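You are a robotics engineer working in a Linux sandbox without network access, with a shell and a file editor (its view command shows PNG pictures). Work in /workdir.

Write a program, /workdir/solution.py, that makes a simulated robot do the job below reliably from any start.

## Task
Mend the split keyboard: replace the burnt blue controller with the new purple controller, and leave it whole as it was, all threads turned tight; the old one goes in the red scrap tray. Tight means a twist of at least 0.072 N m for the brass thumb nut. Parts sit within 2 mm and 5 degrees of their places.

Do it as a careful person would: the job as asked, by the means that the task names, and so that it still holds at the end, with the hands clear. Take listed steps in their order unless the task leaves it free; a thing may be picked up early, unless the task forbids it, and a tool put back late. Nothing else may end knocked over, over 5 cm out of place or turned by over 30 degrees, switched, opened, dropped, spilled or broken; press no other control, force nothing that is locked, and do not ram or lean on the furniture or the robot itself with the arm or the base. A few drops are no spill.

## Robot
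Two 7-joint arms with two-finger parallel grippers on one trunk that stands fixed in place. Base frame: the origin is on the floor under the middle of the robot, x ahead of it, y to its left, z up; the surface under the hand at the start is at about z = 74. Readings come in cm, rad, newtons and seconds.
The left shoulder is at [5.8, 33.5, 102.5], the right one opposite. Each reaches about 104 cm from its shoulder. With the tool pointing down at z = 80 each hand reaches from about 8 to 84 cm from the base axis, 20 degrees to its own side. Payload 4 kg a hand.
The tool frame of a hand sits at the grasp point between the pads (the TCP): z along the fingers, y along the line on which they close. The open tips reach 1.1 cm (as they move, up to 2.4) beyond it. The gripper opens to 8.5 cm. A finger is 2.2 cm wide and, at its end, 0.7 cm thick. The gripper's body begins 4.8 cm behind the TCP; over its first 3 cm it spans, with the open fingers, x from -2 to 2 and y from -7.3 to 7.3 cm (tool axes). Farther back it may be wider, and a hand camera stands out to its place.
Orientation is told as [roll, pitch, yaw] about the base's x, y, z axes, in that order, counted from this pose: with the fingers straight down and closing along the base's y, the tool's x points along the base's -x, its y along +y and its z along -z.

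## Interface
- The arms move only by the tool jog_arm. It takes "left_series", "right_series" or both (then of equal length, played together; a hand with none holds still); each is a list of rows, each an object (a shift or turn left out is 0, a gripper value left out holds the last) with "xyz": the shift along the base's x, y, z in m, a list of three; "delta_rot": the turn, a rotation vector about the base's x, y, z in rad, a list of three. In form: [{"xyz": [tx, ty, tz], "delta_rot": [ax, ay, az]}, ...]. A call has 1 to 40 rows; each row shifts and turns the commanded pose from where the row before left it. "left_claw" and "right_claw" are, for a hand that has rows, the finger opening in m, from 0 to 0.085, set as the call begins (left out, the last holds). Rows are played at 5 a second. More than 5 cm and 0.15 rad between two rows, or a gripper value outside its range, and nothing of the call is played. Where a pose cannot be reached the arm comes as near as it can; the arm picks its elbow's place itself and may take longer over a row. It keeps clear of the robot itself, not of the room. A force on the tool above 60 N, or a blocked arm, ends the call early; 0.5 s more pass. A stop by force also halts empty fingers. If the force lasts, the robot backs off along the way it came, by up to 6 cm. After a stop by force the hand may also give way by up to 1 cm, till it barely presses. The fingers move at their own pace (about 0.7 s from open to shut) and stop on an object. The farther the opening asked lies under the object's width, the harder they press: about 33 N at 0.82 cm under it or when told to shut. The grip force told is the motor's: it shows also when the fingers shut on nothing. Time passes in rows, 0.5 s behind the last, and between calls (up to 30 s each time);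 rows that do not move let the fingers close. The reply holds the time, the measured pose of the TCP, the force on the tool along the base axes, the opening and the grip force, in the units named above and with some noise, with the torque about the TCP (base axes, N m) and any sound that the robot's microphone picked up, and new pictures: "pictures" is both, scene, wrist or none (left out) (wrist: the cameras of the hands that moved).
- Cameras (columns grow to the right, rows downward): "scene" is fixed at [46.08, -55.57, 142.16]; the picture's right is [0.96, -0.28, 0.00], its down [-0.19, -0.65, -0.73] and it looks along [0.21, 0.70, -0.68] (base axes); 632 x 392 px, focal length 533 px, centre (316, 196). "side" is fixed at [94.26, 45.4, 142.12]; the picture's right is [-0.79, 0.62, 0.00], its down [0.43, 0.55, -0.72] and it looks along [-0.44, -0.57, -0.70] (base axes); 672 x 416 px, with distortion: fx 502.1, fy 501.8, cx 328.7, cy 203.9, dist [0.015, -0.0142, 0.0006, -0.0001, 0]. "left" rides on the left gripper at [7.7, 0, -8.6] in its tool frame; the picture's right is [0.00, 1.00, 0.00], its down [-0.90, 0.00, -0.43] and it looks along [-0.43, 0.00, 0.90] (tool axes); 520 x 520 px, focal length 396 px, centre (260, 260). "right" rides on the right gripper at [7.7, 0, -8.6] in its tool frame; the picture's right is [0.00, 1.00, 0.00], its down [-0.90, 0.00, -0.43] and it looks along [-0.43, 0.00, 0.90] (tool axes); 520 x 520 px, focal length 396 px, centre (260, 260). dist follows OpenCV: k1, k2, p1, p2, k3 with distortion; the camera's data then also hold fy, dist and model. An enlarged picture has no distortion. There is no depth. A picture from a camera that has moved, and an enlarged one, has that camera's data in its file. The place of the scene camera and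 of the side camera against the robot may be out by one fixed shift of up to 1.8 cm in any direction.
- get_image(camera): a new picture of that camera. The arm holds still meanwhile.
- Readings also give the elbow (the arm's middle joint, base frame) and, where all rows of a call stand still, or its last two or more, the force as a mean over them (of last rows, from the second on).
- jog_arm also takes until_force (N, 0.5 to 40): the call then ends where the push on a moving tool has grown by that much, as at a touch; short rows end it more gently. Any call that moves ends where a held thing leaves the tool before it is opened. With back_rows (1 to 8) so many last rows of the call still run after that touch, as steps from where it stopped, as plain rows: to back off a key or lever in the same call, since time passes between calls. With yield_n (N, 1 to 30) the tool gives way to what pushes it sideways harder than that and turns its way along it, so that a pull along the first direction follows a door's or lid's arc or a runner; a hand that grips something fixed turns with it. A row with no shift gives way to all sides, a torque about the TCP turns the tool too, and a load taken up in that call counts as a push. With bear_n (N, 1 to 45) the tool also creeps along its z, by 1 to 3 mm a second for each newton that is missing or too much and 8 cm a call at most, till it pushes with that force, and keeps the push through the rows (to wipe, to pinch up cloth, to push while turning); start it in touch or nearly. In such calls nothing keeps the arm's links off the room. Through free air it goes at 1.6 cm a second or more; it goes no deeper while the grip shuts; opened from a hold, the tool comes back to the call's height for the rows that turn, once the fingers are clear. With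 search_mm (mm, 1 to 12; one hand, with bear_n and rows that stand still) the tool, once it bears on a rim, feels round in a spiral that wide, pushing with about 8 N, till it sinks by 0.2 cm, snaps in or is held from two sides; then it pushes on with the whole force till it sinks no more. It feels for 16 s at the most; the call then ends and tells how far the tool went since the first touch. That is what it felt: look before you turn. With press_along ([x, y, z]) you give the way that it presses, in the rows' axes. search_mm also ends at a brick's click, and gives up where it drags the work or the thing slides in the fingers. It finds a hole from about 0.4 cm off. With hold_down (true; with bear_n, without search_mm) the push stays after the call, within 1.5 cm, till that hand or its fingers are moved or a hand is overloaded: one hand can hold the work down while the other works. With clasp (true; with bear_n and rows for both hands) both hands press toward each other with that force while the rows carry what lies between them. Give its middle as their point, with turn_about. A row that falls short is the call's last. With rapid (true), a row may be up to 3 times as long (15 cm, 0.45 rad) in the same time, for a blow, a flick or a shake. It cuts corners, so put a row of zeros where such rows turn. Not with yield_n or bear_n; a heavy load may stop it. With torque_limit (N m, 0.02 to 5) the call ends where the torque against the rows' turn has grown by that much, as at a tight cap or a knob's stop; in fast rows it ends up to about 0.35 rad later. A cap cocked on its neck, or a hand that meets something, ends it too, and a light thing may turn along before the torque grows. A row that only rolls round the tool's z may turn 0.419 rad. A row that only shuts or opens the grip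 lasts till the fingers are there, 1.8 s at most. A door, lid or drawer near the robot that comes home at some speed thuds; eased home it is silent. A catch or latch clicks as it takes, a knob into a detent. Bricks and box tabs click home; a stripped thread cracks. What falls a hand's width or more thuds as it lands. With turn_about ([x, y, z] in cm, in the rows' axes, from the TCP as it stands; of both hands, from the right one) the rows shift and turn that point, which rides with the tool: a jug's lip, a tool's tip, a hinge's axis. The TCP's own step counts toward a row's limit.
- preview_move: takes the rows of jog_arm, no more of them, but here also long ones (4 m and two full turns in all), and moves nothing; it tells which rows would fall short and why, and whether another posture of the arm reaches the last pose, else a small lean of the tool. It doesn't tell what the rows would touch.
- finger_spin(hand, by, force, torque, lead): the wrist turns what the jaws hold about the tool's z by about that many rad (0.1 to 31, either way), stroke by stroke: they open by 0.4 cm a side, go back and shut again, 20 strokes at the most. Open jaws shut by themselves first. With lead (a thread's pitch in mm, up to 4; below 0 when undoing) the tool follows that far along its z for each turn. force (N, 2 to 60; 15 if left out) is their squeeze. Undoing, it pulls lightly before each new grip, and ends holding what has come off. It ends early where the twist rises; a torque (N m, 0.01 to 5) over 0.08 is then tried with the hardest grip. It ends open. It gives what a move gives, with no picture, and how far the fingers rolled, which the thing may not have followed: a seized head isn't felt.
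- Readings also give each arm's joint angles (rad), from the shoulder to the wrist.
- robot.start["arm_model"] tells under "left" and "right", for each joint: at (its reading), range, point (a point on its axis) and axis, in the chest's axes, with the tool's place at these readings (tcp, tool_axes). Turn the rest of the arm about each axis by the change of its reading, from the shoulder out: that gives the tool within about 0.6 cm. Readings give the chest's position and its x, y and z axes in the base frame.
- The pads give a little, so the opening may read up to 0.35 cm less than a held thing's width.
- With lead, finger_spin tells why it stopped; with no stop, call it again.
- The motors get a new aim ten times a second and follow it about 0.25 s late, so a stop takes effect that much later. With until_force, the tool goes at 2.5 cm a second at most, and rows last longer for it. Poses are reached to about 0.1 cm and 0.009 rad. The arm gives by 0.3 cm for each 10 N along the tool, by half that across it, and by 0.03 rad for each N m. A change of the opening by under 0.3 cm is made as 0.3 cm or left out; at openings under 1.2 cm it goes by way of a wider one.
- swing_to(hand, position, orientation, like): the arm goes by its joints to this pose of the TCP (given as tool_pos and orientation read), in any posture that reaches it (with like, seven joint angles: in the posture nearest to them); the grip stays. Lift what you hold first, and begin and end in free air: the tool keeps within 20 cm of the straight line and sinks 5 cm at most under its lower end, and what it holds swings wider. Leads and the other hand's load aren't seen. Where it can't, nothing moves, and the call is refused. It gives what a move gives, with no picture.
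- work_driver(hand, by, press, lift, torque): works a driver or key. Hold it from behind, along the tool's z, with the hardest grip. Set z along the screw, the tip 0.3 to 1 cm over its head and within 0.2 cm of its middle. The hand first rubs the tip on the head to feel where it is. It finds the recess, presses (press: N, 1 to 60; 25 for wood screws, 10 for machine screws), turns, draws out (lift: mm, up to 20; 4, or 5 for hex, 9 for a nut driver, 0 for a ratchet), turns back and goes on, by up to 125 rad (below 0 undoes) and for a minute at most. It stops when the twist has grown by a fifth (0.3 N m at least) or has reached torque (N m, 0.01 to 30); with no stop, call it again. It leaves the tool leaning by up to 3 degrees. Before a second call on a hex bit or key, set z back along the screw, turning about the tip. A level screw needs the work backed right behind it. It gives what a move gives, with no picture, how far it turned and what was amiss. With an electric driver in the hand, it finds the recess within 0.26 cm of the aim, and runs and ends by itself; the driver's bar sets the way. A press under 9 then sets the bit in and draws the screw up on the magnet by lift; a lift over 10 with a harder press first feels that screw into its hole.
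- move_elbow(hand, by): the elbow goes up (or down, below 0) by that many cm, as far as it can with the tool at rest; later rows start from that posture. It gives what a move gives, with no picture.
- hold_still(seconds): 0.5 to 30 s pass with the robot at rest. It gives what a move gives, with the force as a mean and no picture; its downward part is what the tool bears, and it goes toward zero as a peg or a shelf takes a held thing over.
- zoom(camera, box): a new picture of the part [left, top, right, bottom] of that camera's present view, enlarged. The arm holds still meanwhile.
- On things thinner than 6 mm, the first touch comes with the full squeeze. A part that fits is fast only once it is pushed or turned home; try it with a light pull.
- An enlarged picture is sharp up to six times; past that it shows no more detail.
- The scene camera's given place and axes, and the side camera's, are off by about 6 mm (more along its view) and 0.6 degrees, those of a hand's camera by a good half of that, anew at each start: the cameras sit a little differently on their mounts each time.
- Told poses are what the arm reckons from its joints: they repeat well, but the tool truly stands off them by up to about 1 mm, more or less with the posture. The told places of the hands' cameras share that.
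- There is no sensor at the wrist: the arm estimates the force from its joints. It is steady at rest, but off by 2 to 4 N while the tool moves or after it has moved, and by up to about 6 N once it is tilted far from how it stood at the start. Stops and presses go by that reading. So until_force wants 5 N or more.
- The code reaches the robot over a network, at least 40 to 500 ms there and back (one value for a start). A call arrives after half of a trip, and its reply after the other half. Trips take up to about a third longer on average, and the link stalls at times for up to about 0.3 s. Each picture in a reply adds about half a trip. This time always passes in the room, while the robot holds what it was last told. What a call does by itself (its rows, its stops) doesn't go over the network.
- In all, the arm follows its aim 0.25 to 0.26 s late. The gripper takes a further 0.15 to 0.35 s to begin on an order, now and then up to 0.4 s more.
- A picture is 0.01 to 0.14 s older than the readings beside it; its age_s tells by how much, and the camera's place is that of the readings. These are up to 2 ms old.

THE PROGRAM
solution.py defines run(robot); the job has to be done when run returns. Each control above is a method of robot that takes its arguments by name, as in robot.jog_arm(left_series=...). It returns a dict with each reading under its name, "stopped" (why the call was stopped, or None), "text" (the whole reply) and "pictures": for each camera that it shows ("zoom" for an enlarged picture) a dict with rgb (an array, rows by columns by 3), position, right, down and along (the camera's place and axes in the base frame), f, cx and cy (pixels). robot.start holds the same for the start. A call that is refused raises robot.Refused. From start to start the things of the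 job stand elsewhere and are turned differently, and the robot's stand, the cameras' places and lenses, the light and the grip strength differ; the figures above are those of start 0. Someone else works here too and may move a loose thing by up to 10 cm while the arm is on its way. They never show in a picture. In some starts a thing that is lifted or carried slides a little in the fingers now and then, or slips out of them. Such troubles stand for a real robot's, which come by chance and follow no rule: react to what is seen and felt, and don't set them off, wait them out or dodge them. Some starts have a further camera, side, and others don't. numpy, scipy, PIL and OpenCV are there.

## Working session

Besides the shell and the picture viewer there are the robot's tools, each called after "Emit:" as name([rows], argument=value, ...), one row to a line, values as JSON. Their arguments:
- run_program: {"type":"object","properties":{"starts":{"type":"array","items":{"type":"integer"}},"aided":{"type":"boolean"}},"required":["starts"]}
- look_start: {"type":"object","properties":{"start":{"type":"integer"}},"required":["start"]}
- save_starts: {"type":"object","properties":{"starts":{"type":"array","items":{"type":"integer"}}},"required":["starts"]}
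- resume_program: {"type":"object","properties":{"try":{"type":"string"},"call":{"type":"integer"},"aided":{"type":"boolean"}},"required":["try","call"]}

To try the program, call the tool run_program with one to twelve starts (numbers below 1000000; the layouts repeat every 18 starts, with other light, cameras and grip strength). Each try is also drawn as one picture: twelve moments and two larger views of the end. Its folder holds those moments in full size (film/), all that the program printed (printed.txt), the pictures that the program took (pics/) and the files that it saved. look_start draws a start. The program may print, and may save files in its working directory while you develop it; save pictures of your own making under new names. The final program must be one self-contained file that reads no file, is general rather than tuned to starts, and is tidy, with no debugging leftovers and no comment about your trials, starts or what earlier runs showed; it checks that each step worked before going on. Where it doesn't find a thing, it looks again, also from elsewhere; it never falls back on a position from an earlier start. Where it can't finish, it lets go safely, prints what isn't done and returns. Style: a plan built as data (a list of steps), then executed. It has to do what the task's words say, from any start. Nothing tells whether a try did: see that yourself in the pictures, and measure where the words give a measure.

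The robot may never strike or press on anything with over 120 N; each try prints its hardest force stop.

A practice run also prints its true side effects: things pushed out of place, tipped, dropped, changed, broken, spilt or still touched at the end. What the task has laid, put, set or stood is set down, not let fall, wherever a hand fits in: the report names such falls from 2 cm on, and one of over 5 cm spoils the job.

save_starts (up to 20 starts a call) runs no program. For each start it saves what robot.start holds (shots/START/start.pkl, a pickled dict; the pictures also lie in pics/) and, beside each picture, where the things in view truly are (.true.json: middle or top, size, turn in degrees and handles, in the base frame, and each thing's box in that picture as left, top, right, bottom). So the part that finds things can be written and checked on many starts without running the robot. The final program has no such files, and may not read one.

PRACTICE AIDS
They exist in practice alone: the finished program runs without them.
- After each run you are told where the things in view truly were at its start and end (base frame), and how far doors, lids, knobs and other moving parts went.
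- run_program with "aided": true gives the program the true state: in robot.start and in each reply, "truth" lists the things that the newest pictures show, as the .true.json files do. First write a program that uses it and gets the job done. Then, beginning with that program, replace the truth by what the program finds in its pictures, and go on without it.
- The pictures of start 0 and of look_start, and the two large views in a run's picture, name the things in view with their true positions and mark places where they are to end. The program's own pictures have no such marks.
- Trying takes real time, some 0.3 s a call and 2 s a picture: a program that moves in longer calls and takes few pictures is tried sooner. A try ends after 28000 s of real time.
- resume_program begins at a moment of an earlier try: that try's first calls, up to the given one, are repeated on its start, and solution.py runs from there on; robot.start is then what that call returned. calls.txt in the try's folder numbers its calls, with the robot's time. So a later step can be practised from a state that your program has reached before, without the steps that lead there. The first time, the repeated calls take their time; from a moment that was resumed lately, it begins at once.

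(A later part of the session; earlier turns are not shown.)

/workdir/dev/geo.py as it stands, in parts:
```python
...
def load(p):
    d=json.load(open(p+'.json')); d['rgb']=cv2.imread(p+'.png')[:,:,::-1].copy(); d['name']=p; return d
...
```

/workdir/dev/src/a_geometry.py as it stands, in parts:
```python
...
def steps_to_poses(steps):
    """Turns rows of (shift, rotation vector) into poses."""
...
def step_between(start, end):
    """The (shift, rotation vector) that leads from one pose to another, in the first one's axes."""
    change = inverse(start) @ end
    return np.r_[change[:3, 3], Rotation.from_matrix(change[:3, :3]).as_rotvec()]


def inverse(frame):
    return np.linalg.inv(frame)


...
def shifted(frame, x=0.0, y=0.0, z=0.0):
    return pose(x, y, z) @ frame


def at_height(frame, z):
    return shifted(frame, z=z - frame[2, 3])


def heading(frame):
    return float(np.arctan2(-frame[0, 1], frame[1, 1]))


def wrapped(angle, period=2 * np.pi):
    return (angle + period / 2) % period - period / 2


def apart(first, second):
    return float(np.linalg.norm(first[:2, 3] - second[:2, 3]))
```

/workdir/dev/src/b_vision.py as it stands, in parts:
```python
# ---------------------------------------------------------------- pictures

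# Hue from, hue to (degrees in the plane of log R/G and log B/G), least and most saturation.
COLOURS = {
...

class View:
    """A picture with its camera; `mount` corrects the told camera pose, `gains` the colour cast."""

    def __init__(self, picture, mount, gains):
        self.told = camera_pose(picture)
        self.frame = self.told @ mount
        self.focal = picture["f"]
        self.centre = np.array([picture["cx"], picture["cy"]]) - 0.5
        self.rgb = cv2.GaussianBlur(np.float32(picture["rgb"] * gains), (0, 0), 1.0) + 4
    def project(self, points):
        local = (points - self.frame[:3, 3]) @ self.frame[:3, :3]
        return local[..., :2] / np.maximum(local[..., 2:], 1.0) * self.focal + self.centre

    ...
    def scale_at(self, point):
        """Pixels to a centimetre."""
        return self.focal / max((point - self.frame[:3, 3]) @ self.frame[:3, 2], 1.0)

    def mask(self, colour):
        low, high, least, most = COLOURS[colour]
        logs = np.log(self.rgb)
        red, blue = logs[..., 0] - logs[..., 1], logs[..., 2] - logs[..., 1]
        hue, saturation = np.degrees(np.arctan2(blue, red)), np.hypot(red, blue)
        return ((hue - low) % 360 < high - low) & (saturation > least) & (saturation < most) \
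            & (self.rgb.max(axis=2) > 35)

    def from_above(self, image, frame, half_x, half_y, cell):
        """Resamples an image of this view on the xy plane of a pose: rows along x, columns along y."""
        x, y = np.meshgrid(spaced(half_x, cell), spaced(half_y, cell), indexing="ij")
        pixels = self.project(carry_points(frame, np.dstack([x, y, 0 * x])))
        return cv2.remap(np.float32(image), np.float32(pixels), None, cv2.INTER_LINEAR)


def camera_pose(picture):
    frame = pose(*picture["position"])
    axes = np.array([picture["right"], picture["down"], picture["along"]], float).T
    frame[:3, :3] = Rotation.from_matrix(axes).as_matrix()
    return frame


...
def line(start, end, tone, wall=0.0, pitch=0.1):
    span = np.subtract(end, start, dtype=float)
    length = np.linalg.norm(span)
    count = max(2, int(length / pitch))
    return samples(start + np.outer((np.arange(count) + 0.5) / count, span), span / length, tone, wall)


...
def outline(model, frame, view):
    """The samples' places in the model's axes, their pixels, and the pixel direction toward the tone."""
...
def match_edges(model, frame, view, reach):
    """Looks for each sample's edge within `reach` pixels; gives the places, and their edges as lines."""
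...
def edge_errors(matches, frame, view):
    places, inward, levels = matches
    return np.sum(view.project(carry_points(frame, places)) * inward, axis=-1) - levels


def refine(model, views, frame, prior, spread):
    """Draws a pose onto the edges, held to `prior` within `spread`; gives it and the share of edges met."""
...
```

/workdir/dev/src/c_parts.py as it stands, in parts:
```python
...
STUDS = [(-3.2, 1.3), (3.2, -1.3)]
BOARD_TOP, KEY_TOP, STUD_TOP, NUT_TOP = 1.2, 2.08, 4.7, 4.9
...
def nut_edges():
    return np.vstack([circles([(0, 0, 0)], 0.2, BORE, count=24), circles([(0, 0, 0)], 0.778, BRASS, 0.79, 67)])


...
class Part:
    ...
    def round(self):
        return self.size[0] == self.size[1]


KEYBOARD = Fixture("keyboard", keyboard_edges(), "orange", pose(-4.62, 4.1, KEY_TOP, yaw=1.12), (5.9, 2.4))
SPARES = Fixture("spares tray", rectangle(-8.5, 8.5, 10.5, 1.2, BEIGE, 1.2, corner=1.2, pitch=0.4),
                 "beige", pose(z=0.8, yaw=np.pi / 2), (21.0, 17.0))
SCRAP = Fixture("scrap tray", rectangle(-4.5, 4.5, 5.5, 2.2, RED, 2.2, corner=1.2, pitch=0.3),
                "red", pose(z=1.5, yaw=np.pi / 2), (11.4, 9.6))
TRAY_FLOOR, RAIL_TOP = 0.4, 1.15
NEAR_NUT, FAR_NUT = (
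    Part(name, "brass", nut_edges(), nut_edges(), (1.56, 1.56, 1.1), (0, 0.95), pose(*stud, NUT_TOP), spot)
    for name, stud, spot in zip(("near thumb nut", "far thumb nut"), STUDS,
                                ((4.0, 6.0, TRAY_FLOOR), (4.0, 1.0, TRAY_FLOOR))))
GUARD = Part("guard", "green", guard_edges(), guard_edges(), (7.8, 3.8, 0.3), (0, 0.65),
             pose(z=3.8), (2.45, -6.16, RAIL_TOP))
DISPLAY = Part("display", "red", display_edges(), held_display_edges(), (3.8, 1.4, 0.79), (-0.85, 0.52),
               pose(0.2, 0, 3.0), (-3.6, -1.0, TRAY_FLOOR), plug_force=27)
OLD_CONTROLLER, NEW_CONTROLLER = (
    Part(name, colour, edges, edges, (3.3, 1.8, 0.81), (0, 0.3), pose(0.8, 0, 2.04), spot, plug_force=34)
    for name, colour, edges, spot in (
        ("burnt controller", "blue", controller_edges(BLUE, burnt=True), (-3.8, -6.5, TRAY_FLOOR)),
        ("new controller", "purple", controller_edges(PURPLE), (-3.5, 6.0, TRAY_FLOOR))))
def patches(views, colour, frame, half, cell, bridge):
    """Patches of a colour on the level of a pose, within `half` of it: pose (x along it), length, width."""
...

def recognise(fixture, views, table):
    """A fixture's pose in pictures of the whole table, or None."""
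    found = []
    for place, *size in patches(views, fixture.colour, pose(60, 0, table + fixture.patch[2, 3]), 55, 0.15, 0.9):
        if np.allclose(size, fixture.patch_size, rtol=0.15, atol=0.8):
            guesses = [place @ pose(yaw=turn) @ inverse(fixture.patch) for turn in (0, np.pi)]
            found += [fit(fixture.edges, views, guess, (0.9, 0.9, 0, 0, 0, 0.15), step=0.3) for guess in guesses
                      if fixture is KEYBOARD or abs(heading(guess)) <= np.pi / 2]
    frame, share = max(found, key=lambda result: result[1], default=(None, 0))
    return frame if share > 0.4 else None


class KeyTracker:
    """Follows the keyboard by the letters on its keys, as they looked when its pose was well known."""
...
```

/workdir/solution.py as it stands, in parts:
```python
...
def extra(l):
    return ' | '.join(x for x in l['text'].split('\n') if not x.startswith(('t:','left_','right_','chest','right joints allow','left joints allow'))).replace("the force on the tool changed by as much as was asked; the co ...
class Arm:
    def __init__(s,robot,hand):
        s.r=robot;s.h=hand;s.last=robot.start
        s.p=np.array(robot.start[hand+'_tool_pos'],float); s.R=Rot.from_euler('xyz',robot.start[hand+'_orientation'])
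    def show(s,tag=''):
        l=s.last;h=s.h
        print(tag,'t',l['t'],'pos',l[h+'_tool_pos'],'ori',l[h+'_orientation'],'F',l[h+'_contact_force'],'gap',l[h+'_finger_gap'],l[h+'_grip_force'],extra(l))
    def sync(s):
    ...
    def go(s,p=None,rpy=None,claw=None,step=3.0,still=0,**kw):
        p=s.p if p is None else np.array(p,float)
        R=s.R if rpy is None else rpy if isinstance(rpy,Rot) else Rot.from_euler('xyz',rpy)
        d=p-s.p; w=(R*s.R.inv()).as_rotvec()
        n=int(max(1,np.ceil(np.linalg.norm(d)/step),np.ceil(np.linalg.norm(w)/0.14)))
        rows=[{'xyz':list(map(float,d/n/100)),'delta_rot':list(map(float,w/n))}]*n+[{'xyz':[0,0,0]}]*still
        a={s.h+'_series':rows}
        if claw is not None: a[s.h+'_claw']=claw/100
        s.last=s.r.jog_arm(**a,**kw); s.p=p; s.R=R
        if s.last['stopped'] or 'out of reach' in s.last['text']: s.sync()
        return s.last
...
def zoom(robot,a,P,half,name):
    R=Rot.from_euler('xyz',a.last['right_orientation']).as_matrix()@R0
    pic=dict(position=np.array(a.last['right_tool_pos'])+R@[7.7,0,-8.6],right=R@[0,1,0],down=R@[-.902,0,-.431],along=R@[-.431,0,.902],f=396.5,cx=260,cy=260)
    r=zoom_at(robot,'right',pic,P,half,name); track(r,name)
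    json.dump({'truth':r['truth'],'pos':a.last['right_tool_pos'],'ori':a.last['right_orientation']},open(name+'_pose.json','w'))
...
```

View /tmp/a.png

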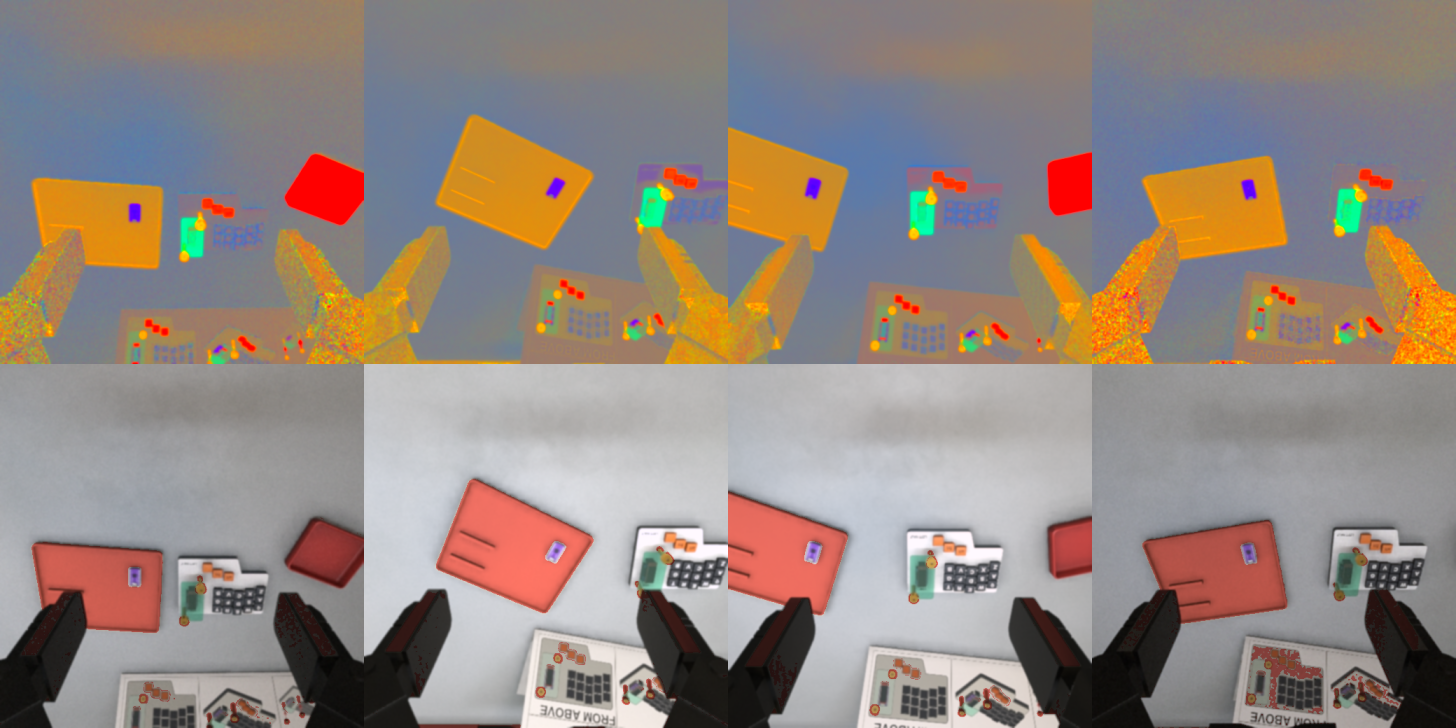

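```bash
cd /workdir; python - <<'E'
s=open('/workdir/dev/src/b_vision.py').read()
a=s.index('# Hue from'); b=s.index('class View')
s=s[:a]+'''# Hue from, hue to (degrees in the plane of log R/G and log B/G), least saturation, least brightness.
COLOURS = {
    "red": (-16, 14, 0.45, 35),
    "orange": (-58, -25, 0.5, 50),
    "brass": (-90, -62, 0.45, 45),
    "beige": (-80, -40, 0.085, 100),
    "green": (165, 225, 0.15, 50),
    "purple": (42, 88, 0.3, 35),
    "blue": (98, 155, 0.3, 35),
}


'''+s[b:]
s=s.replace("low, high, least, most = COLOURS[colour]","low, high, vivid, bright = COLOURS[colour]")
s=s.replace("""        return ((hue - low) % 360 < high - low) & (saturation > least) & (saturation < most) \\
            & (self.rgb.max(axis=2) > 35)""","""        return ((hue - low) % 360 < high - low) & (saturation > vivid) & (self.rgb.max(axis=2) > bright)""")
open('/workdir/dev/src/b_vision.py','w').write(s)
s=open('/workdir/dev/src/c_parts.py').read()
s=s.replace("55, 0.15, 0.9):","55, 0.15, 0.6):")
open('/workdir/dev/src/c_parts.py','w').write(s)
E
cat > dev/src/d_hand.py <<'E'
# ---------------------------------------------------------------- the hand and its camera


class Trouble(Exception):
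    """A step did not work as it should; it may be tried again."""


def fingertip_reach(gap):
    return float(np.interp(gap, (2.6, 3.8, 5.0, 8.5), (2.4, 2.27, 2.08, 1.07)))


class Hand:
    """An arm. Its pose lies midway between the pads: z away from the fingertips, y along the closing line."""
    OPEN, ROW_TURN, ROW_ROLL, MOST_YAW = 8.5, 0.14, 0.41, 1.1

    def __init__(self, robot, side):
        self.robot, self.side, self.reply = robot, side, robot.start
        self.middle = np.eye(4)
        self.wrist_zero = self.reading("joint angles")[-1] - heading(self.pose)
        self.anchor()

    def reading(self, name):
        return self.reply[f"{self.side}_{name}"]

    @property
    def pose(self):
        return pose(*self.reading("tool_pos"), *self.reading("orientation")) @ self.middle

    def holds(self, width):
        return abs(self.reading("finger_gap") - width) < 0.25 and self.reading("grip_force") > 5

    def anchor(self):
        """Takes the measured pose for the commanded one; the yaw counts whole turns of the wrist."""
        self.aim = self.pose
        wrist = self.reading("joint angles")[-1] - self.wrist_zero
        self.yaw = wrist + wrapped(heading(self.aim) - wrist)

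    def between(self, start, goal, pace):
        """Poses a row apart on the straight way to a goal, turning the way that the wrist has room for."""
        turn = wrapped(heading(goal) - heading(start))
        if abs(turn) > 0.2:
            turn = self.MOST_YAW - (self.MOST_YAW - heading(goal)) % (2 * np.pi) - self.yaw
        lean = step_between(pose(yaw=turn) @ start, goal)[3:]
        shift = goal[:3, 3] - start[:3, 3]
        count = int(np.ceil(max(1, np.linalg.norm(shift) / pace, (abs(turn) + np.linalg.norm(lean)) / self.ROW_TURN)))
        parts = np.arange(1, count + 1) / count
        frames = np.array([pose(yaw=turn * part) @ start @ steps_to_poses([0, 0, 0, *lean * part]) for part in parts])
        frames[:, :3, 3] = start[:3, 3] + np.outer(parts, shift)
        return list(frames)

    def rows(self, frames):
        tools = np.array([self.aim] + frames) @ inverse(self.middle)
        turns = Rotation.from_matrix(tools[1:, :3, :3] @ tools[:-1, :3, :3].swapaxes(1, 2)).as_rotvec()
        return [{"xyz": (shift / 100).tolist(), "delta_rot": turn.tolist()}
                for shift, turn in zip(np.diff(tools[:, :3, 3], axis=0), turns)]

    def play(self, frames, claw=None, **options):
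        """Runs through poses, a row each; gives the reason for a stop, or None."""
        if claw is not None:
            options[f"{self.side}_claw"] = claw / 100
        for first in range(0, len(frames), 40):
            batch = frames[first:first + 40]
            self.reply = self.robot.jog_arm(**{f"{self.side}_series": self.rows(batch)}, **options)
            self.yaw += np.sum(wrapped(np.diff([heading(frame) for frame in [self.aim] + batch])))
            self.aim = batch[-1]
            if self.reply["stopped"]:
                break
        miss = step_between(self.aim, self.pose)
        if self.reply["stopped"] or np.linalg.norm(miss[:3]) > 0.25 or np.linalg.norm(miss[3:]) > 0.04:
            self.anchor()
        return self.reply["stopped"]

    def follow(self, frames, claw=None):
        stopped = self.play(frames + frames[-1:], claw)
        if stopped:
            raise Trouble(f"the move was stopped: {stopped}")

    def move(self, goal, pace=3.0, claw=None):
        self.follow(self.between(self.aim, goal, pace), claw)

    def lift(self, by, pace=1.0):
        self.move(shifted(self.aim, z=by), pace)

    def set_claw(self, claw):
        self.follow([self.aim] * 4, claw)

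    def settle(self, goal):
        """Moves to a pose and corrects what the joints' friction leaves over."""
        self.move(goal, pace=1.0)
        for _ in range(4):
            miss = step_between(self.pose, goal)
            if np.abs(miss[:2]).max() < 0.025 and abs(miss[2]) < 0.05 and np.abs(miss[3:]).max() < 0.012:
                return
            self.move(self.aim @ steps_to_poses(0.8 * miss))
        if np.abs(step_between(self.pose, goal)[:3]).max() > 0.2:
            raise Trouble("the hand does not get to its place")

    def lower(self, by, force=6, pace=0.08):
        """Goes straight down until the push has grown by `force`; tells whether it has."""
        stopped = self.play(self.between(self.aim, shifted(self.aim, z=-by), pace), until_force=force)
        if stopped and "force" not in stopped:
            raise Trouble(f"the move was stopped: {stopped}")
        return bool(stopped)

    def roll(self, angle, claw):
        """Sets the fingers, then rolls the wrist alone."""
        count = int(np.ceil(abs(angle) / self.ROW_ROLL))
        tool = self.aim @ inverse(self.middle)
        self.follow([self.aim] * 3 + [tool @ pose(yaw=angle * (row + 1) / count) @ self.middle for row in range(count)],
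                    claw)

    def spin(self, **arguments):
        self.reply = self.robot.finger_spin(hand=self.side, **arguments)
        self.anchor()
        return self.reply["stopped"] or ""

    def reaches(self, *goals):
        frames = [self.aim]
        for goal in goals:
            frames += self.between(frames[-1], goal, 30.0)[2::3] + [goal]
        return self.robot.preview_move(**{f"{self.side}_series": self.rows(frames[1:])})


class Camera:
    """A hand's camera."""

    def __init__(self, robot, hand):
        self.robot, self.hand = robot, hand
        self.lens = robot.start["pictures"][hand.side]
        self.on_tool = inverse(hand.pose) @ camera_pose(self.lens)
        self.mount, self.gains = np.eye(4), np.ones(3)

    def picture(self):
        return self.robot.get_image(camera=self.hand.side)["pictures"][self.hand.side]

    def balance(self, pictures):
        """Takes the table, which fills most of these pictures, for grey."""
        grey = np.median(np.vstack([picture["rgb"][:300].reshape(-1, 3) for picture in pictures]), axis=0)
        self.gains = grey.mean() / grey

    def view(self, picture):
        return View(picture, self.mount, self.gains)

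    def wide(self):
        return self.view(self.picture())

    def close(self, target, half):
        """An enlarged view of what lies within `half` cm of a pose."""
        local = (inverse(self.hand.pose @ inverse(self.hand.middle) @ self.on_tool @ self.mount) @ target)[:3, 3]
        scale, size = self.lens["f"] / max(local[2], 1.0), min(self.lens["rgb"].shape[:2])
        reach = int(np.clip(half * scale, size / 12, size / 2))
        column, row = (int(np.clip(middle + scale * offset, reach, size - reach))
                       for middle, offset in zip((self.lens["cx"], self.lens["cy"]), local))
        box = [column - reach, row - reach, column + reach, row + reach]
        return self.view(self.robot.zoom(camera=self.hand.side, box=box)["pictures"]["zoom"])

    def hand_pose(self, view):
        return view.told @ inverse(self.on_tool) @ self.hand.middle

    def calibrate(self, views, keyboard):
        """Finds the mount's error and the keyboard's pose from views of both nuts; the height is known."""
        edges, marks = nut_edges(), []
        for view, stud in itertools.product(views, STUDS):
            frame, share = fit(edges, [view], keyboard @ pose(*stud, NUT_TOP), (1, 1, 0, 0, 0, 0))
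            if share > 0.5:
                marks.append((view, pose(*stud, NUT_TOP), view.project(frame[:3, 3])))
        if len(marks) < 2 * len(views) - 2:
            raise Trouble("the thumb nuts don't show clearly")

        def errors(guess):
            found = []
            for view, nut, pixel in marks:
                view.frame = view.told @ steps_to_poses(guess[:6])
                point = (keyboard @ pose(*guess[6:8], yaw=guess[8]) @ nut)[:3, 3]
                found += list((view.project(point) - pixel) / view.scale_at(point) / 0.01)
            return np.r_[found, guess[:3] / 0.4, guess[3:6] / 0.008]

        result = least_squares(errors, np.zeros(9), loss="soft_l1")
        if np.percentile(np.abs(result.fun[:-6]), 85) > 4:
            raise Trouble("the views of the thumb nuts disagree")
        self.mount = steps_to_poses(result.x[:6])
        return keyboard @ pose(*result.x[6:8], yaw=result.x[8])


E
cat > dev/src/e_job.py <<'E'
# ---------------------------------------------------------------- the job

TABLE_GUESS = 74.0
SHOULDER = np.array([5.8, -33.5])
LEFT_REST = pose(28, 48, 108)
SURVEY_POINTS = [(48, -28), (48, -4), (46, 20)]
CALIBRATION_POSES = [pose(0, -2.5, 10.5), pose(-2, 4, 17), pose(0, 0, 10, yaw=-1.57),
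                     pose(0, 2.5, 10.5, yaw=-3.1), pose(2, -4, 17, yaw=-3.1)]
THREAD_PITCH, THREAD_TRAVEL, STROKE, TIGHT = 0.07, 0.42, 5.0, 0.12
STROKE_LEAD = THREAD_PITCH * STROKE / (2 * np.pi)
GOOD_FIT = 0.5


class Job:
    def __init__(self, robot):
        self.robot = robot
        self.hand = Hand(robot, "right")
        self.camera = Camera(robot, self.hand)
        self.table = TABLE_GUESS
        self.fixtures, self.keys, self.surveys = {}, None, 0
        self.mounted = {NEAR_NUT, FAR_NUT, GUARD, DISPLAY, OLD_CONTROLLER}
        self.last_seen = {}                 # loose part: its pose, in the spares tray's axes
        self.held, self.grip = None, None   # the part in the fingers, and its pose in the hand's axes

    @property
    def keyboard(self):
        return self.fixtures[KEYBOARD]

    @property
    def spares(self):
        return self.fixtures[SPARES]

    def over(self, frame, height):
        """An upright hand pose at a height over the table, turned with the pose where the wrist can."""
        yaw = heading(frame)
        return pose(*frame[:2, 3], self.table + height, yaw=yaw if -1.5 < yaw < 0.1 else 0)

    # ------------------------------------------------------------ getting about

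    def clear_height(self, frame):
        """How high the hand has to be there for the fingers and their load to pass over everything."""
        sag, radius = 2.4, 6.0
        if self.held:
            tilt = np.arccos(np.clip((frame @ self.grip)[2, 2], -1, 1))
            radius = self.held.size[0] / 2 + 1.5
            sag = max(sag, self.held.size[2] - self.grip[2, 3]) + np.sin(min(tilt, 1.5)) * self.held.size[0] / 2
        to_studs = min(apart(frame, self.keyboard @ pose(*stud)) for stud in STUDS) if self.fixtures else 0
        return self.table + sag + np.clip(STUD_TOP + 0.8 - 0.5 * (to_studs - radius - 1), 3.0, STUD_TOP + 0.8)

    def travel(self, goal, claw=None):
        """Up, across and down to a hand pose."""
        hand, pace = self.hand, 2.0 if self.held else 4.0

        def raised(frame):
            return at_height(frame, max(frame[2, 3], self.clear_height(frame)))

        start = raised(hand.aim)
        across = [raised(frame) for frame in hand.between(start, raised(goal), pace)]
        hand.follow(hand.between(hand.aim, start, pace / 2) + [start] + across + across[-1:]
                    + hand.between(across[-1], goal, pace / 2), claw)
        if np.linalg.norm(step_between(hand.pose, goal)[:3]) > 0.5:
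            hand.move(goal, pace=1.0)
        if np.linalg.norm(step_between(hand.pose, goal)[:3]) > 0.5:
            raise Trouble("the hand does not get there")

    def carry(self, frame):
        """Brings the held part to a pose."""
        self.travel(frame @ inverse(self.grip))

    # ------------------------------------------------------------ looking

    def survey(self):
        """Finds the keyboard and both trays; each further look is taken from somewhere else."""
        for _ in range(3):
            dx, dy = ((0, 0), (-7, 6), (4, -6))[self.surveys % 3]
            pictures = []
            for x, y in SURVEY_POINTS:
                self.travel(pose(x + dx, y + dy, self.table + 32), claw=None if self.held else Hand.OPEN)
                pictures.append(self.camera.picture())
            self.camera.balance(pictures)
            views = [self.camera.view(picture) for picture in pictures]
            found = {fixture: recognise(fixture, views, self.table) for fixture in (KEYBOARD, SPARES, SCRAP)}
            missing = [fixture.name for fixture, frame in found.items() if frame is None]
            if not missing:
                self.fixtures = found
                return
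            self.surveys += 1
        raise Trouble(f"not found: {', '.join(missing)}")

    def update(self, fixture):
        """Measures a fixture's pose anew from where the hand is; if it has gone, finds it and starts over."""
        view = self.camera.wide()
        if fixture is KEYBOARD:
            frame = self.keys.follow(view, self.keyboard)
        else:
            frame, share = fit(fixture.edges, [view], self.fixtures[fixture], (0.6, 0.6, 0, 0, 0, 0.03), step=0.2)
            frame = frame if share > 0.35 else None
        if frame is None:
            self.survey()
            raise Trouble(f"the {fixture.name} was not where it had been")
        self.fixtures[fixture] = frame

    def sight(self, part, guess, spread):
        """A part's pose near a guess, seen from where the hand is, or None."""
        view = self.camera.close(guess, part.size[0] / 2 + 1)
        frame, share = fit(part.edges, [view], guess, np.multiply(spread, (1, 1, 1, 1, 1, not part.round)))
        return frame if share > GOOD_FIT else None

    def look_at_seat(self, part):
        """Looks from above; gives the pose of the part on or just over its seat, or None."""
        self.travel(self.over(self.keyboard @ part.seat, 10.5), claw=max(4.0, part.width + 1.4))
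        self.update(KEYBOARD)
        return self.sight(part, self.keyboard @ part.seat @ pose(z=0.15), (0.15, 0.15, 0.4, 0.02, 0.05, 0.03))

    def seat_error(self, part, frame):
        """How far a pose is from the part's seat: sideways, upward, in angle."""
        miss = step_between(self.keyboard @ part.seat, frame)
        turn = np.arccos(np.clip(frame[2, 2], -1, 1)) if part.round else np.linalg.norm(miss[3:])
        return np.linalg.norm(miss[:2]), miss[2], turn

    def whereabouts(self, part):
        return self.spares @ self.last_seen.get(part, pose(*part.spot[:2]))

    def note(self, part, frame):
        self.last_seen[part] = inverse(self.spares) @ frame

    def locate(self, part):
        """The pose of a loose part: looks where it was last, then over more and more of the table."""
        last, tried = self.whereabouts(part), []
        lookouts = [self.over(last, 11) @ pose(y=-2.5), self.over(last, 24) @ pose(x=-4)] \
            + [pose(x + dx, y, self.table + 26) for dx in (4, -8) for x, y in SURVEY_POINTS]
        for lookout in lookouts:
            self.travel(lookout, claw=Hand.OPEN)
            level = pose(60, 0, self.table + TRAY_FLOOR + part.size[2])
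            found = [place for place, length, width in patches([self.camera.wide()], part.colour, level, 55, 0.08, 0.4)
                     if 0.3 * part.size[0] < length < 1.5 * part.size[0] + 0.5 and width > 0.4]
            for place in sorted(found, key=lambda place: apart(place, last))[:4]:
                if all(apart(place, other) > 1 for other in tried) and self.may_lie_at(part, place):
                    tried.append(place)
                    frame = self.examine(part, place)
                    if frame is not None:
                        self.note(part, frame)
                        return frame
        raise Trouble(f"the {part.name} is not to be found")

    def may_lie_at(self, part, place):
        """Leaves out what lies beyond reach, and the other nut."""
        twins = [other for other in self.last_seen if other.colour == part.colour and other is not part]
        return np.linalg.norm(place[:2, 3] - SHOULDER) < 78 \
            and all(apart(place, self.whereabouts(twin)) > 1.2 or twin in self.mounted for twin in twins)

    def examine(self, part, place):
        """The pose of the part at a patch of its colour, from two close views, or None."""
        views, half = [], part.size[0] / 2 + 1.8
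        for side in (-2.5, 2.5):
            lookout = self.over(at_height(pose(yaw=0), 0) @ pose(*place[:2, 3]), 11) @ pose(y=side)
            if apart(lookout, self.hand.aim) > 1.5 or self.hand.aim[2, 3] > lookout[2, 3] + 1:
                self.travel(lookout, claw=Hand.OPEN)
            views.append(self.camera.close(place, half))
        masks = [view.mask(part.colour) for view in views]

        def overlap(level):
            first, second = (view.from_above(mask, level, half + 2, half + 2, 0.06) for view, mask in zip(views, masks))
            return np.sum(first * second) / (np.sum(first + second) + 1)

        level = max((at_height(place, self.table + z) for z in np.arange(0.2, 6, 0.08)), key=overlap)
        found = patches(views, part.colour, level, half + 2, 0.04, 0.5)
        if not found:
            return None
        middle = max(found, key=lambda patch: patch[1] * patch[2] / (1 + apart(patch[0], place)))[0]
        turns = (0,) if part.round else (0, np.pi)
        spread = (0.35, 0.35, 0.07, 0, 0, 0 if part.round else 0.1)
        guesses = [fit(part.edges, views, middle @ pose(z=0.3 * part.round, yaw=turn), spread)[0] for turn in turns]
        free = np.array([0.2, 0.2, 0.4, 0.1, 0.1, 0 if part.round else 0.1])
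        frame, share = max((refine(part.edges, views, guess, guess, free) for guess in guesses), key=lambda r: r[1])
        return frame if share > GOOD_FIT else None

    def check_grip(self):
        """Measures how the part sits in the fingers."""
        part = self.held
        if not self.hand.holds(part.width):
            raise Trouble(f"the {part.name} is not in the fingers")
        view = self.camera.close(self.hand.pose @ self.grip, part.size[0] / 2 + 0.8)
        hand = self.camera.hand_pose(view)
        spread = (0.55, 0.12, 0.4, 0.02, 0.2, 0 if part.round else 0.02)
        frame, share = fit(part.held_edges, [view], hand @ self.grip, spread)
        if share < GOOD_FIT:
            raise Trouble(f"the {part.name} does not show clearly in the fingers")
        self.grip = inverse(hand) @ frame

    # ------------------------------------------------------------ taking and letting go

    @staticmethod
    def usual_grip(part):
        x, depth = part.grip_at
        return pose(-x, 0, depth - fingertip_reach(part.width))

    def reach_for(self, part, frame):
        """Brings the open fingers down on both sides of a part."""
        goal = frame @ inverse(self.usual_grip(part))
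        self.travel(shifted(goal, z=2.0), claw=part.width + 1.15)
        self.hand.settle(shifted(goal, z=2.0 * (not part.round) + 1.4 * part.round))
        if self.hand.lower(self.hand.pose[2, 3] - goal[2, 3], force=9, pace=0.25) \
                and self.hand.pose[2, 3] > goal[2, 3] + 0.12:
            raise Trouble(f"something is in the way beside the {part.name}")
        self.hand.settle(goal)

    def close_on(self, part):
        self.hand.set_claw(part.width - 0.85)
        if not self.hand.holds(part.width):
            raise Trouble(f"the fingers missed the {part.name}")
        self.held, self.grip = part, self.usual_grip(part)

    def let_go(self):
        """Opens the fingers and draws them out upward."""
        part, self.held = self.held, None
        self.note(part, self.hand.pose @ self.grip)
        self.hand.set_claw(part.width + 1.1)
        self.hand.move(self.hand.aim @ pose(z=2.0), pace=0.5)

    def take(self, part):
        """Gets a part into the fingers, from the keyboard or from wherever it lies."""
        if self.held is not part:
            frame = self.look_at_seat(part) if part in self.mounted else None
            if frame is None:
                self.mounted.discard(part)
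                self.pick_up(part)
            elif part.round:
                self.unscrew(part, frame)
            else:
                self.pull_off(part)
        self.check_grip()

    def pick_up(self, part):
        frame = self.locate(part)
        if part is GUARD and abs(heading(frame)) > np.pi / 2:
            frame = frame @ pose(yaw=np.pi)
        self.reach_for(part, pose(*frame[:3, 3], yaw=0 if part.round else heading(frame)))
        self.close_on(part)
        self.hand.lift(1.2, pace=0.3)

    def pull_off(self, part):
        self.reach_for(part, self.keyboard @ part.seat)
        self.close_on(part)
        self.hand.lift(1.5, pace=0.1)
        self.mounted.discard(part)

    def set_down(self, frame):
        """Lowers the held part from just over a pose until it is borne."""
        self.hand.move(shifted(frame, z=0.5) @ inverse(self.grip), pace=0.7)
        if not self.hand.lower(1.4, pace=0.1):
            raise Trouble(f"nothing bears the {self.held.name} there")
        self.let_go()

    # ------------------------------------------------------------ threads

    def nut_grip(self, nut, rise, yaw=0.0):
        """The hand's pose on a nut that stands so much over its seat."""
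        return pose(*(self.keyboard @ nut.seat)[:3, 3], yaw=yaw) @ pose(z=rise) @ inverse(self.usual_grip(nut))

    def turn_gripped(self, nut, angle, axis):
        """Shuts the fingers and turns about an upright axis, following the thread."""
        count = int(np.ceil(abs(angle) / Hand.ROW_TURN))
        turns = np.arange(1, count + 1) * angle / count
        frames = [axis @ pose(z=turn * THREAD_PITCH / (2 * np.pi), yaw=turn) @ inverse(axis) @ self.hand.aim
                  for turn in turns]
        self.hand.follow([self.hand.aim] * 4 + frames, claw=nut.width - 0.45)
        if not self.hand.holds(nut.width):
            raise Trouble(f"the fingers missed the {nut.name}")

    def stroke(self, nut, angle, rise):
        """One long turn of the wrist: back with open fingers, then on with the nut."""
        start = -STROKE if angle > 0 else 0.0
        self.hand.roll(start - self.hand.yaw, claw=nut.width + 0.9)
        self.hand.settle(self.nut_grip(nut, rise, start))
        self.turn_gripped(nut, angle, pose(*self.hand.aim[:3, 3]))

    def unscrew(self, nut, frame):
        rise = max(0.0, self.seat_error(nut, frame)[1] - 0.05)
        self.reach_for(nut, pose(*(self.keyboard @ nut.seat)[:3, 3]) @ pose(z=rise))
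        while rise + STROKE_LEAD < THREAD_TRAVEL - 0.02:
            self.stroke(nut, STROKE, rise)
            rise += STROKE_LEAD
        for _ in range(3):
            if "come off" in self.hand.spin(by=-20, lead=-10 * THREAD_PITCH):
                self.close_on(nut)
                self.hand.lift(1.2, pace=0.2)
                self.mounted.discard(nut)
                return
        raise Trouble(f"the {nut.name} does not come off")

    def screw_down(self, nut, rise):
        while rise - STROKE_LEAD > 0.06:
            self.stroke(nut, -STROKE, rise)
            rise -= STROKE_LEAD
        self.hand.roll(-self.hand.yaw, claw=nut.width + 0.9)
        self.hand.settle(self.nut_grip(nut, rise))
        for _ in range(3):
            if "torque asked" in self.hand.spin(by=20, lead=10 * THREAD_PITCH, torque=TIGHT):
                return
        raise Trouble(f"the {nut.name} does not come tight")

    # ------------------------------------------------------------ mounting

    def offer(self, part, mouth, entered):
        """Lowers the held part onto its seat. It first meets the seat `mouth` over it, and is in at `entered`."""
        self.take(part)
        self.carry(shifted(self.keyboard @ part.seat, z=mouth + 0.45))
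        for dx, dy in ((0, 0), (0, 0), (0.05, 0), (-0.05, 0), (0, 0.05), (0, -0.05)):
            self.update(KEYBOARD)
            self.check_grip()
            seat = self.keyboard @ part.seat @ pose(dx, dy)
            self.hand.settle(shifted(seat, z=mouth + 0.2) @ inverse(self.grip))
            touched = self.hand.lower(mouth + 0.8)
            rise = self.seat_error(part, self.hand.pose @ self.grip)[1]
            if touched and rise < entered:
                return rise
            self.hand.lift(mouth + 0.45 - rise, pace=0.25)
        raise Trouble(f"the {part.name} does not find its place")

    def seated(self, part):
        frame = self.look_at_seat(part)
        if frame is None:
            return False
        sideways, upward, turn = self.seat_error(part, frame)
        return sideways < 0.15 and upward < 0.1 and turn < 0.06

    # ------------------------------------------------------------ the steps of the plan

    def clear_left_arm(self):
        Hand(self.robot, "left").move(LEFT_REST, pace=4.0)

    def calibrate(self):
        """Feels the height of a nut, then sets the camera right by views of both nuts."""
        hand, nut = self.hand, NEAR_NUT
        self.travel(self.over(self.keyboard, 13), claw=Hand.OPEN)
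        keyboard, share = fit(KEYBOARD.edges, [self.camera.wide()], self.keyboard, (1, 1, 0, 0, 0, 0.04), step=0.2)
        if share < GOOD_FIT:
            self.survey()
            raise Trouble("the keyboard was not where it had been")
        self.travel(self.over(keyboard @ nut.seat, NUT_TOP + 3.9), claw=0.0)
        if not hand.lower(2.8, pace=0.1):
            raise Trouble("the fingertips did not meet the nut")
        keyboard = at_height(keyboard, hand.pose[2, 3] - fingertip_reach(0) - NUT_TOP)
        hand.lift(2.0)
        views = []
        for lookout in CALIBRATION_POSES:
            self.travel(pose(*keyboard[:3, 3]) @ lookout, claw=Hand.OPEN)
            views.append(self.camera.close(keyboard @ pose(z=NUT_TOP), 5.2))
        self.fixtures[KEYBOARD] = self.camera.calibrate(views, keyboard)
        self.table = keyboard[2, 3]
        self.fixtures = {fixture: at_height(frame, self.table) for fixture, frame in self.fixtures.items()}
        self.travel(self.over(self.keyboard @ pose(0, 2), 12))
        self.keys = KeyTracker(self.camera.wide(), self.keyboard)

    def centre_fingers(self):
        """Grips a nut, to see where the fingers close."""
        frame = self.look_at_seat(NEAR_NUT)
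        if frame is None:
            raise Trouble("the nut does not show clearly")
        self.reach_for(NEAR_NUT, pose(*frame[:2, 3], self.table + NUT_TOP))
        self.close_on(NEAR_NUT)
        self.check_grip()
        offset = pose(y=self.grip[1, 3])
        self.let_go()
        self.hand.middle, self.hand.aim = self.hand.middle @ offset, self.hand.aim @ offset

    def lay_aside(self, part):
        self.take(part)

        def spot():
            x, y, bearing = part.spot
            frame = self.spares @ pose(x, y, bearing + part.size[2])
            return frame if part is GUARD else pose(*frame[:3, 3], yaw=min(0.0, heading(frame)))

        self.carry(shifted(spot(), z=2.6))
        self.update(SPARES)
        self.check_grip()
        self.set_down(spot())
        self.travel(self.over(spot(), 8), claw=part.width + 2)
        if self.sight(part, self.whereabouts(part), (0.4, 0.4, 0.1, 0, 0, 0.1)) is None:
            raise Trouble(f"the {part.name} does not lie where it was put")

    def discard(self, part):
        self.take(part)
        away = self.fixtures[SCRAP][:2, 3] - SHOULDER
        bearing = np.arctan2(away[1], away[0])
        lean = np.clip((np.linalg.norm(away) - 69) / 30, 0, 0.7)

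        def spot():
            frame = pose(*self.fixtures[SCRAP][:2, 3], self.table + TRAY_FLOOR, yaw=bearing)
            return frame @ pose(-1.0, 0, part.size[2] + 1.5 * np.sin(lean), pitch=-lean)

        self.carry(shifted(spot(), z=3.0))
        self.update(SCRAP)
        self.check_grip()
        self.set_down(spot())
        self.hand.lift(4.0)
        inside = [place for place, length, _ in patches([self.camera.wide()], part.colour,
                                                       self.fixtures[SCRAP] @ pose(z=1), 4, 0.06, 0.5) if length > 1]
        if not inside:
            raise Trouble(f"the {part.name} does not show in the scrap tray")

    def plug_in(self, part):
        if part not in self.mounted:
            self.offer(part, mouth=0.4, entered=0.27)
            self.hand.lower(1.6, force=part.plug_force, pace=0.07)
            self.mounted.add(part)
            self.let_go()
        if not self.seated(part):
            raise Trouble(f"the {part.name} is not home")

    def set_on_studs(self, part):
        if part not in self.mounted:
            self.offer(part, mouth=1.2, entered=0.2)
            self.mounted.add(part)
            self.let_go()
        if not self.seated(part):
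            raise Trouble(f"the {part.name} does not rest on the standoffs")

    def screw_on(self, nut):
        if nut not in self.mounted:
            rise = self.offer(nut, mouth=0.9, entered=0.65)
            self.turn_gripped(nut, -STROKE - self.hand.yaw, pose(*(self.hand.aim @ self.grip)[:3, 3]))
            self.mounted.add(nut)
            self.let_go()
        frame = self.look_at_seat(nut)
        if frame is None:
            self.mounted.discard(nut)
            raise Trouble(f"the {nut.name} is not on its stud")
        rise = self.seat_error(nut, frame)[1]
        self.reach_for(nut, pose(*(self.keyboard @ nut.seat)[:3, 3]) @ pose(z=rise))
        self.screw_down(nut, rise)
        if not self.seated(nut):
            raise Trouble(f"the {nut.name} is tight but not down on the guard")

    def withdraw(self):
        self.travel(pose(45, -20, self.table + 28), claw=Hand.OPEN)

    # ------------------------------------------------------------ after trouble

    def regroup(self):
        """Brings what the job believes in line with the fingers, and gets them free."""
        hand = self.hand
        hand.reply = self.robot.hold_still(seconds=0.5)
        hand.anchor()
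        if self.held and not hand.holds(self.held.width):
            self.note(self.held, hand.pose @ self.grip)
            self.held = None
        elif self.held in self.mounted:
            self.let_go()
        if not self.held:
            hand.set_claw(min(Hand.OPEN, hand.reading("finger_gap") + 1.0))
            hand.lift(3.0)

    def give_up(self):
        """Puts down what the fingers hold, and gets clear."""
        if self.held:
            spot = self.spares @ pose(*self.held.spot[:2], self.held.spot[2] + self.held.size[2])
            self.carry(shifted(spot, z=2.6))
            self.set_down(spot)
        self.withdraw()


# What is to be done, the step that does it, and the parts that it is done with.
PLAN = [
    ("move the left arm aside", Job.clear_left_arm),
    ("find the keyboard and the trays", Job.survey),
    ("calibrate the hand camera", Job.calibrate),
    ("find the middle of the fingers", Job.centre_fingers),
    ("take off the near thumb nut", Job.lay_aside, NEAR_NUT),
    ("take off the far thumb nut", Job.lay_aside, FAR_NUT),
    ("take off the guard", Job.lay_aside, GUARD),
    ("unplug the display", Job.lay_aside, DISPLAY),
    ("put the burnt controller in the scrap tray", Job.discard, OLD_CONTROLLER),
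    ("plug in the new controller", Job.plug_in, NEW_CONTROLLER),
    ("plug in the display", Job.plug_in, DISPLAY),
    ("put the guard back", Job.set_on_studs, GUARD),
    ("screw the near thumb nut tight", Job.screw_on, NEAR_NUT),
    ("screw the far thumb nut tight", Job.screw_on, FAR_NUT),
    ("withdraw the hand", Job.withdraw),
]
ATTEMPTS = 5


def attempt(robot, label, action, *arguments):
    try:
        action(*arguments)
    except (Trouble, robot.Refused) as trouble:
        print(f"{label}: {trouble}")
        return False
    return True


def run(robot):
    job = Job(robot)
    for index, (label, step, *parts) in enumerate(PLAN):
        for _ in range(ATTEMPTS):
            if attempt(robot, label, step, job, *parts):
                break
            attempt(robot, "freeing the hand", job.regroup)
        else:
            attempt(robot, "letting go", job.give_up)
            print("Not done:", "; ".join(label for label, *_ in PLAN[index:]))
            return
    print("The keyboard is mended.")
E
cat > dev/hooks.py <<'E'


# ================= DEV HOOKS =================
import builtins, pickle, traceback, functools, json
np.set_printoptions(precision=3, suppress=True, linewidth=200)
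_LOG = open('log.txt', 'w'); _S = {'job': None, 'n': 0, 'truth': {}, 'calls': 0}
def _log(*a):
    j = _S['job']; builtins.print('%6.1f #%d' % (j.hand.reply.get('t', 0) if j else 0, _S['calls']), *a, file=_LOG, flush=True)
def print(*a):
    _log('PRINT', *a); builtins.print(*[str(x)[:150] for x in a])
def _six(T): return np.r_[T[:3, 3], np.degrees(Rotation.from_matrix(T[:3, :3]).as_euler('xyz'))].round(3)
def _fmt(x):
    if isinstance(x, np.ndarray) and x.shape == (4, 4): return str(_six(x))
    if isinstance(x, (Part, Fixture)): return x.name
    if isinstance(x, float): return '%.3f' % x
    if isinstance(x, tuple): return '(' + ', '.join(map(_fmt, x)) + ')'
    return str(x)[:60]
_view_init = View.__init__
def _vi(self, picture, mount, gains):
    _view_init(self, picture, mount, gains); self.src = (picture, mount, gains)
View.__init__ = _vi
_fit = fit
def fit(model, views, guess, spread, step=0.08, **k):
    T, s = _fit(model, views, guess, spread, step, **k); _S['n'] += 1
    import sys; who = sys._getframe(1).f_code.co_name
    if who in ('calibrate', 'recognise', '<listcomp>', '<genexpr>') and s > .5: return T, s
    _log('   fit', _S['n'], who, 'share %.2f' % s, 'd', step_between(guess, T))
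    if who in ('check_grip', 'sight', 'update', 'examine') and (s < .62 or _S.get('all')):
        ims = []
        for v in views:
            im = np.ascontiguousarray(np.clip((v.rgb / 255) ** .7 * 255, 0, 255).astype(np.uint8)[:, :, ::-1])
            pl, px, inw = outline(model, T, v); m = match_edges(model, T, v, 3); e = edge_errors(m, T, v); good = {tuple(p) for p, x in zip(m[0], e) if abs(x) < 2}
            for p, q in zip(px, pl): cv2.circle(im, tuple(int(x) for x in np.rint(np.clip(p, -1e4, 1e4) * 8)), 10, (0, 255, 0) if tuple(q) in good else (0, 0, 255), -1, cv2.LINE_AA, 3)
            ims.append(im)
        cv2.imwrite('fit%03d.jpg' % _S['n'], np.hstack(ims))
    return T, s
def _wrap(cls, name, after=None):
    f = getattr(cls, name)
    @functools.wraps(f)
    def g(self, *a, **k):
        if after is None: _log(name, *map(_fmt, a))
        r = f(self, *a, **k)
        if after: _log('  ', name, *[_fmt(x) for x in a if not isinstance(x, (list, np.ndarray))], '->', after(self, r))
        return r
    setattr(cls, name, g)
def _hand(h, r): return '%s pos %s F %s gap %s/%s %s' % (_fmt(r), _six(h.pose), h.reading('contact_force'), h.reading('finger_gap'), h.reading('grip_force'), [l for l in h.reply['text'].split('\n') if 'heard' in l or 'reach' in l or 'fingers' in l])
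for _n in ('lower', 'spin', 'lift'): _wrap(Hand, _n, _hand)
_wrap(Hand, 'settle', lambda h, r: _six(h.pose))
_wrap(Job, 'turn_gripped', lambda j, r: _hand(j.hand, None))
_wrap(Job, 'close_on', lambda j, r: _hand(j.hand, None))
_wrap(Job, 'check_grip', lambda j, r: _six(j.grip))
_wrap(Job, 'update', lambda j, r: {f.name[:6]: _six(T)[[0, 1, 5]].tolist() for f, T in j.fixtures.items()})
_wrap(Job, 'survey', lambda j, r: {f.name[:6]: _six(T)[[0, 1, 5]].tolist() for f, T in j.fixtures.items()})
for _n in ('seat_error', 'locate', 'examine', 'offer'): _wrap(Job, _n, lambda j, r: _fmt(r))
_wrap(Camera, 'calibrate', lambda c, r: (_six(r), _six(c.mount)))
_attempt = attempt
def attempt(robot, label, action, *a):
    _log('==', label)
    j = _S['job']
    try: pickle.dump(_state(j), open('state%04d.pkl' % _S['calls'], 'wb'))
    except Exception as e: _log('nostate', e)
    return _attempt(robot, label, action, *a)
def _state(j):
    return dict(table=j.table, fixtures={f.name: T for f, T in j.fixtures.items()}, letters=j.keys and j.keys.letters, mounted=[p.name for p in j.mounted], last={p.name: T for p, T in j.last_seen.items()},
                held=j.held and j.held.name, grip=j.grip, middle=j.hand.middle, zero=j.hand.wrist_zero, on_tool=j.camera.on_tool, mount=j.camera.mount, gains=j.camera.gains, lens={k: v for k, v in j.camera.lens.items() if k != 'rgb'})
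class _Robot:
    def __init__(s, r): s.r = r; s.Refused = r.Refused; s.start = r.start
    def __getattr__(s, n):
        def call(**k):
            r = getattr(s.r, n)(**k); _S['calls'] += 1
            if r.get('stopped') and 'as much as was asked' not in r['stopped']: _log('   STOP', n, r['stopped'][:150])
            if 'heard' in r.get('text', ''): _log('   HEARD', [l for l in r['text'].split('\n') if 'heard' in l])
            for t in r.get('truth', []):
                if 'centre' not in t or 'leaflet' in t['name']: continue
                key = (t['name'], tuple(t['centre']), t.get('yaw'), t.get('tilt'))
                if key not in _S['truth']: _S['truth'][key] = 1; _log('      TRUE', t['name'][:16], t['centre'], t.get('yaw'), t.get('tilt'))
            return r
        return call
_job_init = Job.__init__
def _ji(self, robot):
    _job_init(self, robot); _S['job'] = self
Job.__init__ = _ji
_run = run
def run(robot):
    try: _run(_Robot(robot))
    except Exception: _log(traceback.format_exc()); builtins.print(traceback.format_exc()[-700:])
E
cat > dev/build.sh <<'E'
#!/bin/bash
# build.sh [final] [extra files...]
cd /workdir
if [ "$1" = final ]; then cat dev/src/*.py > solution.py; else cat dev/src/*.py dev/hooks.py "$@" > solution.py; fi
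python -c "import ast;ast.parse(open('/workdir/solution.py').read())" && wc -l solution.py
E
chmod +x dev/build.sh; cat > /tmp/x.py <<'E'
_cl=Job.clear_left_arm
def _c(j):
    _cl(j); _log(j.hand.reaches(pose(60,-20,90))); _log(j.hand.reaches(pose(60,-20,90),pose(70,30,80,yaw=.8)))
PLAN[0]=(PLAN[0][0],_c)
E
dev/build.sh /tmp/x.py; python -c "
import pickle;d=pickle.load(open('/workdir/shots/1/start.pkl','rb'));print([k for k in d])"
```

```text
1189 solution.py
['stopped', 'text', 't', 'left_tool_pos', 'left_orientation', 'left_contact_force', 'left_ft_torque', 'left_finger_gap', 'left_grip_force', 'left_joint angles', 'left_elbow', 'right_tool_pos', 'right_orientation', 'right_contact_force', 'right_ft_torque', 'right_finger_gap', 'right_grip_force', 'right_joint angles', 'right_elbow', 'chest position', 'chest axes', 'pictures', 'arm_model']
```

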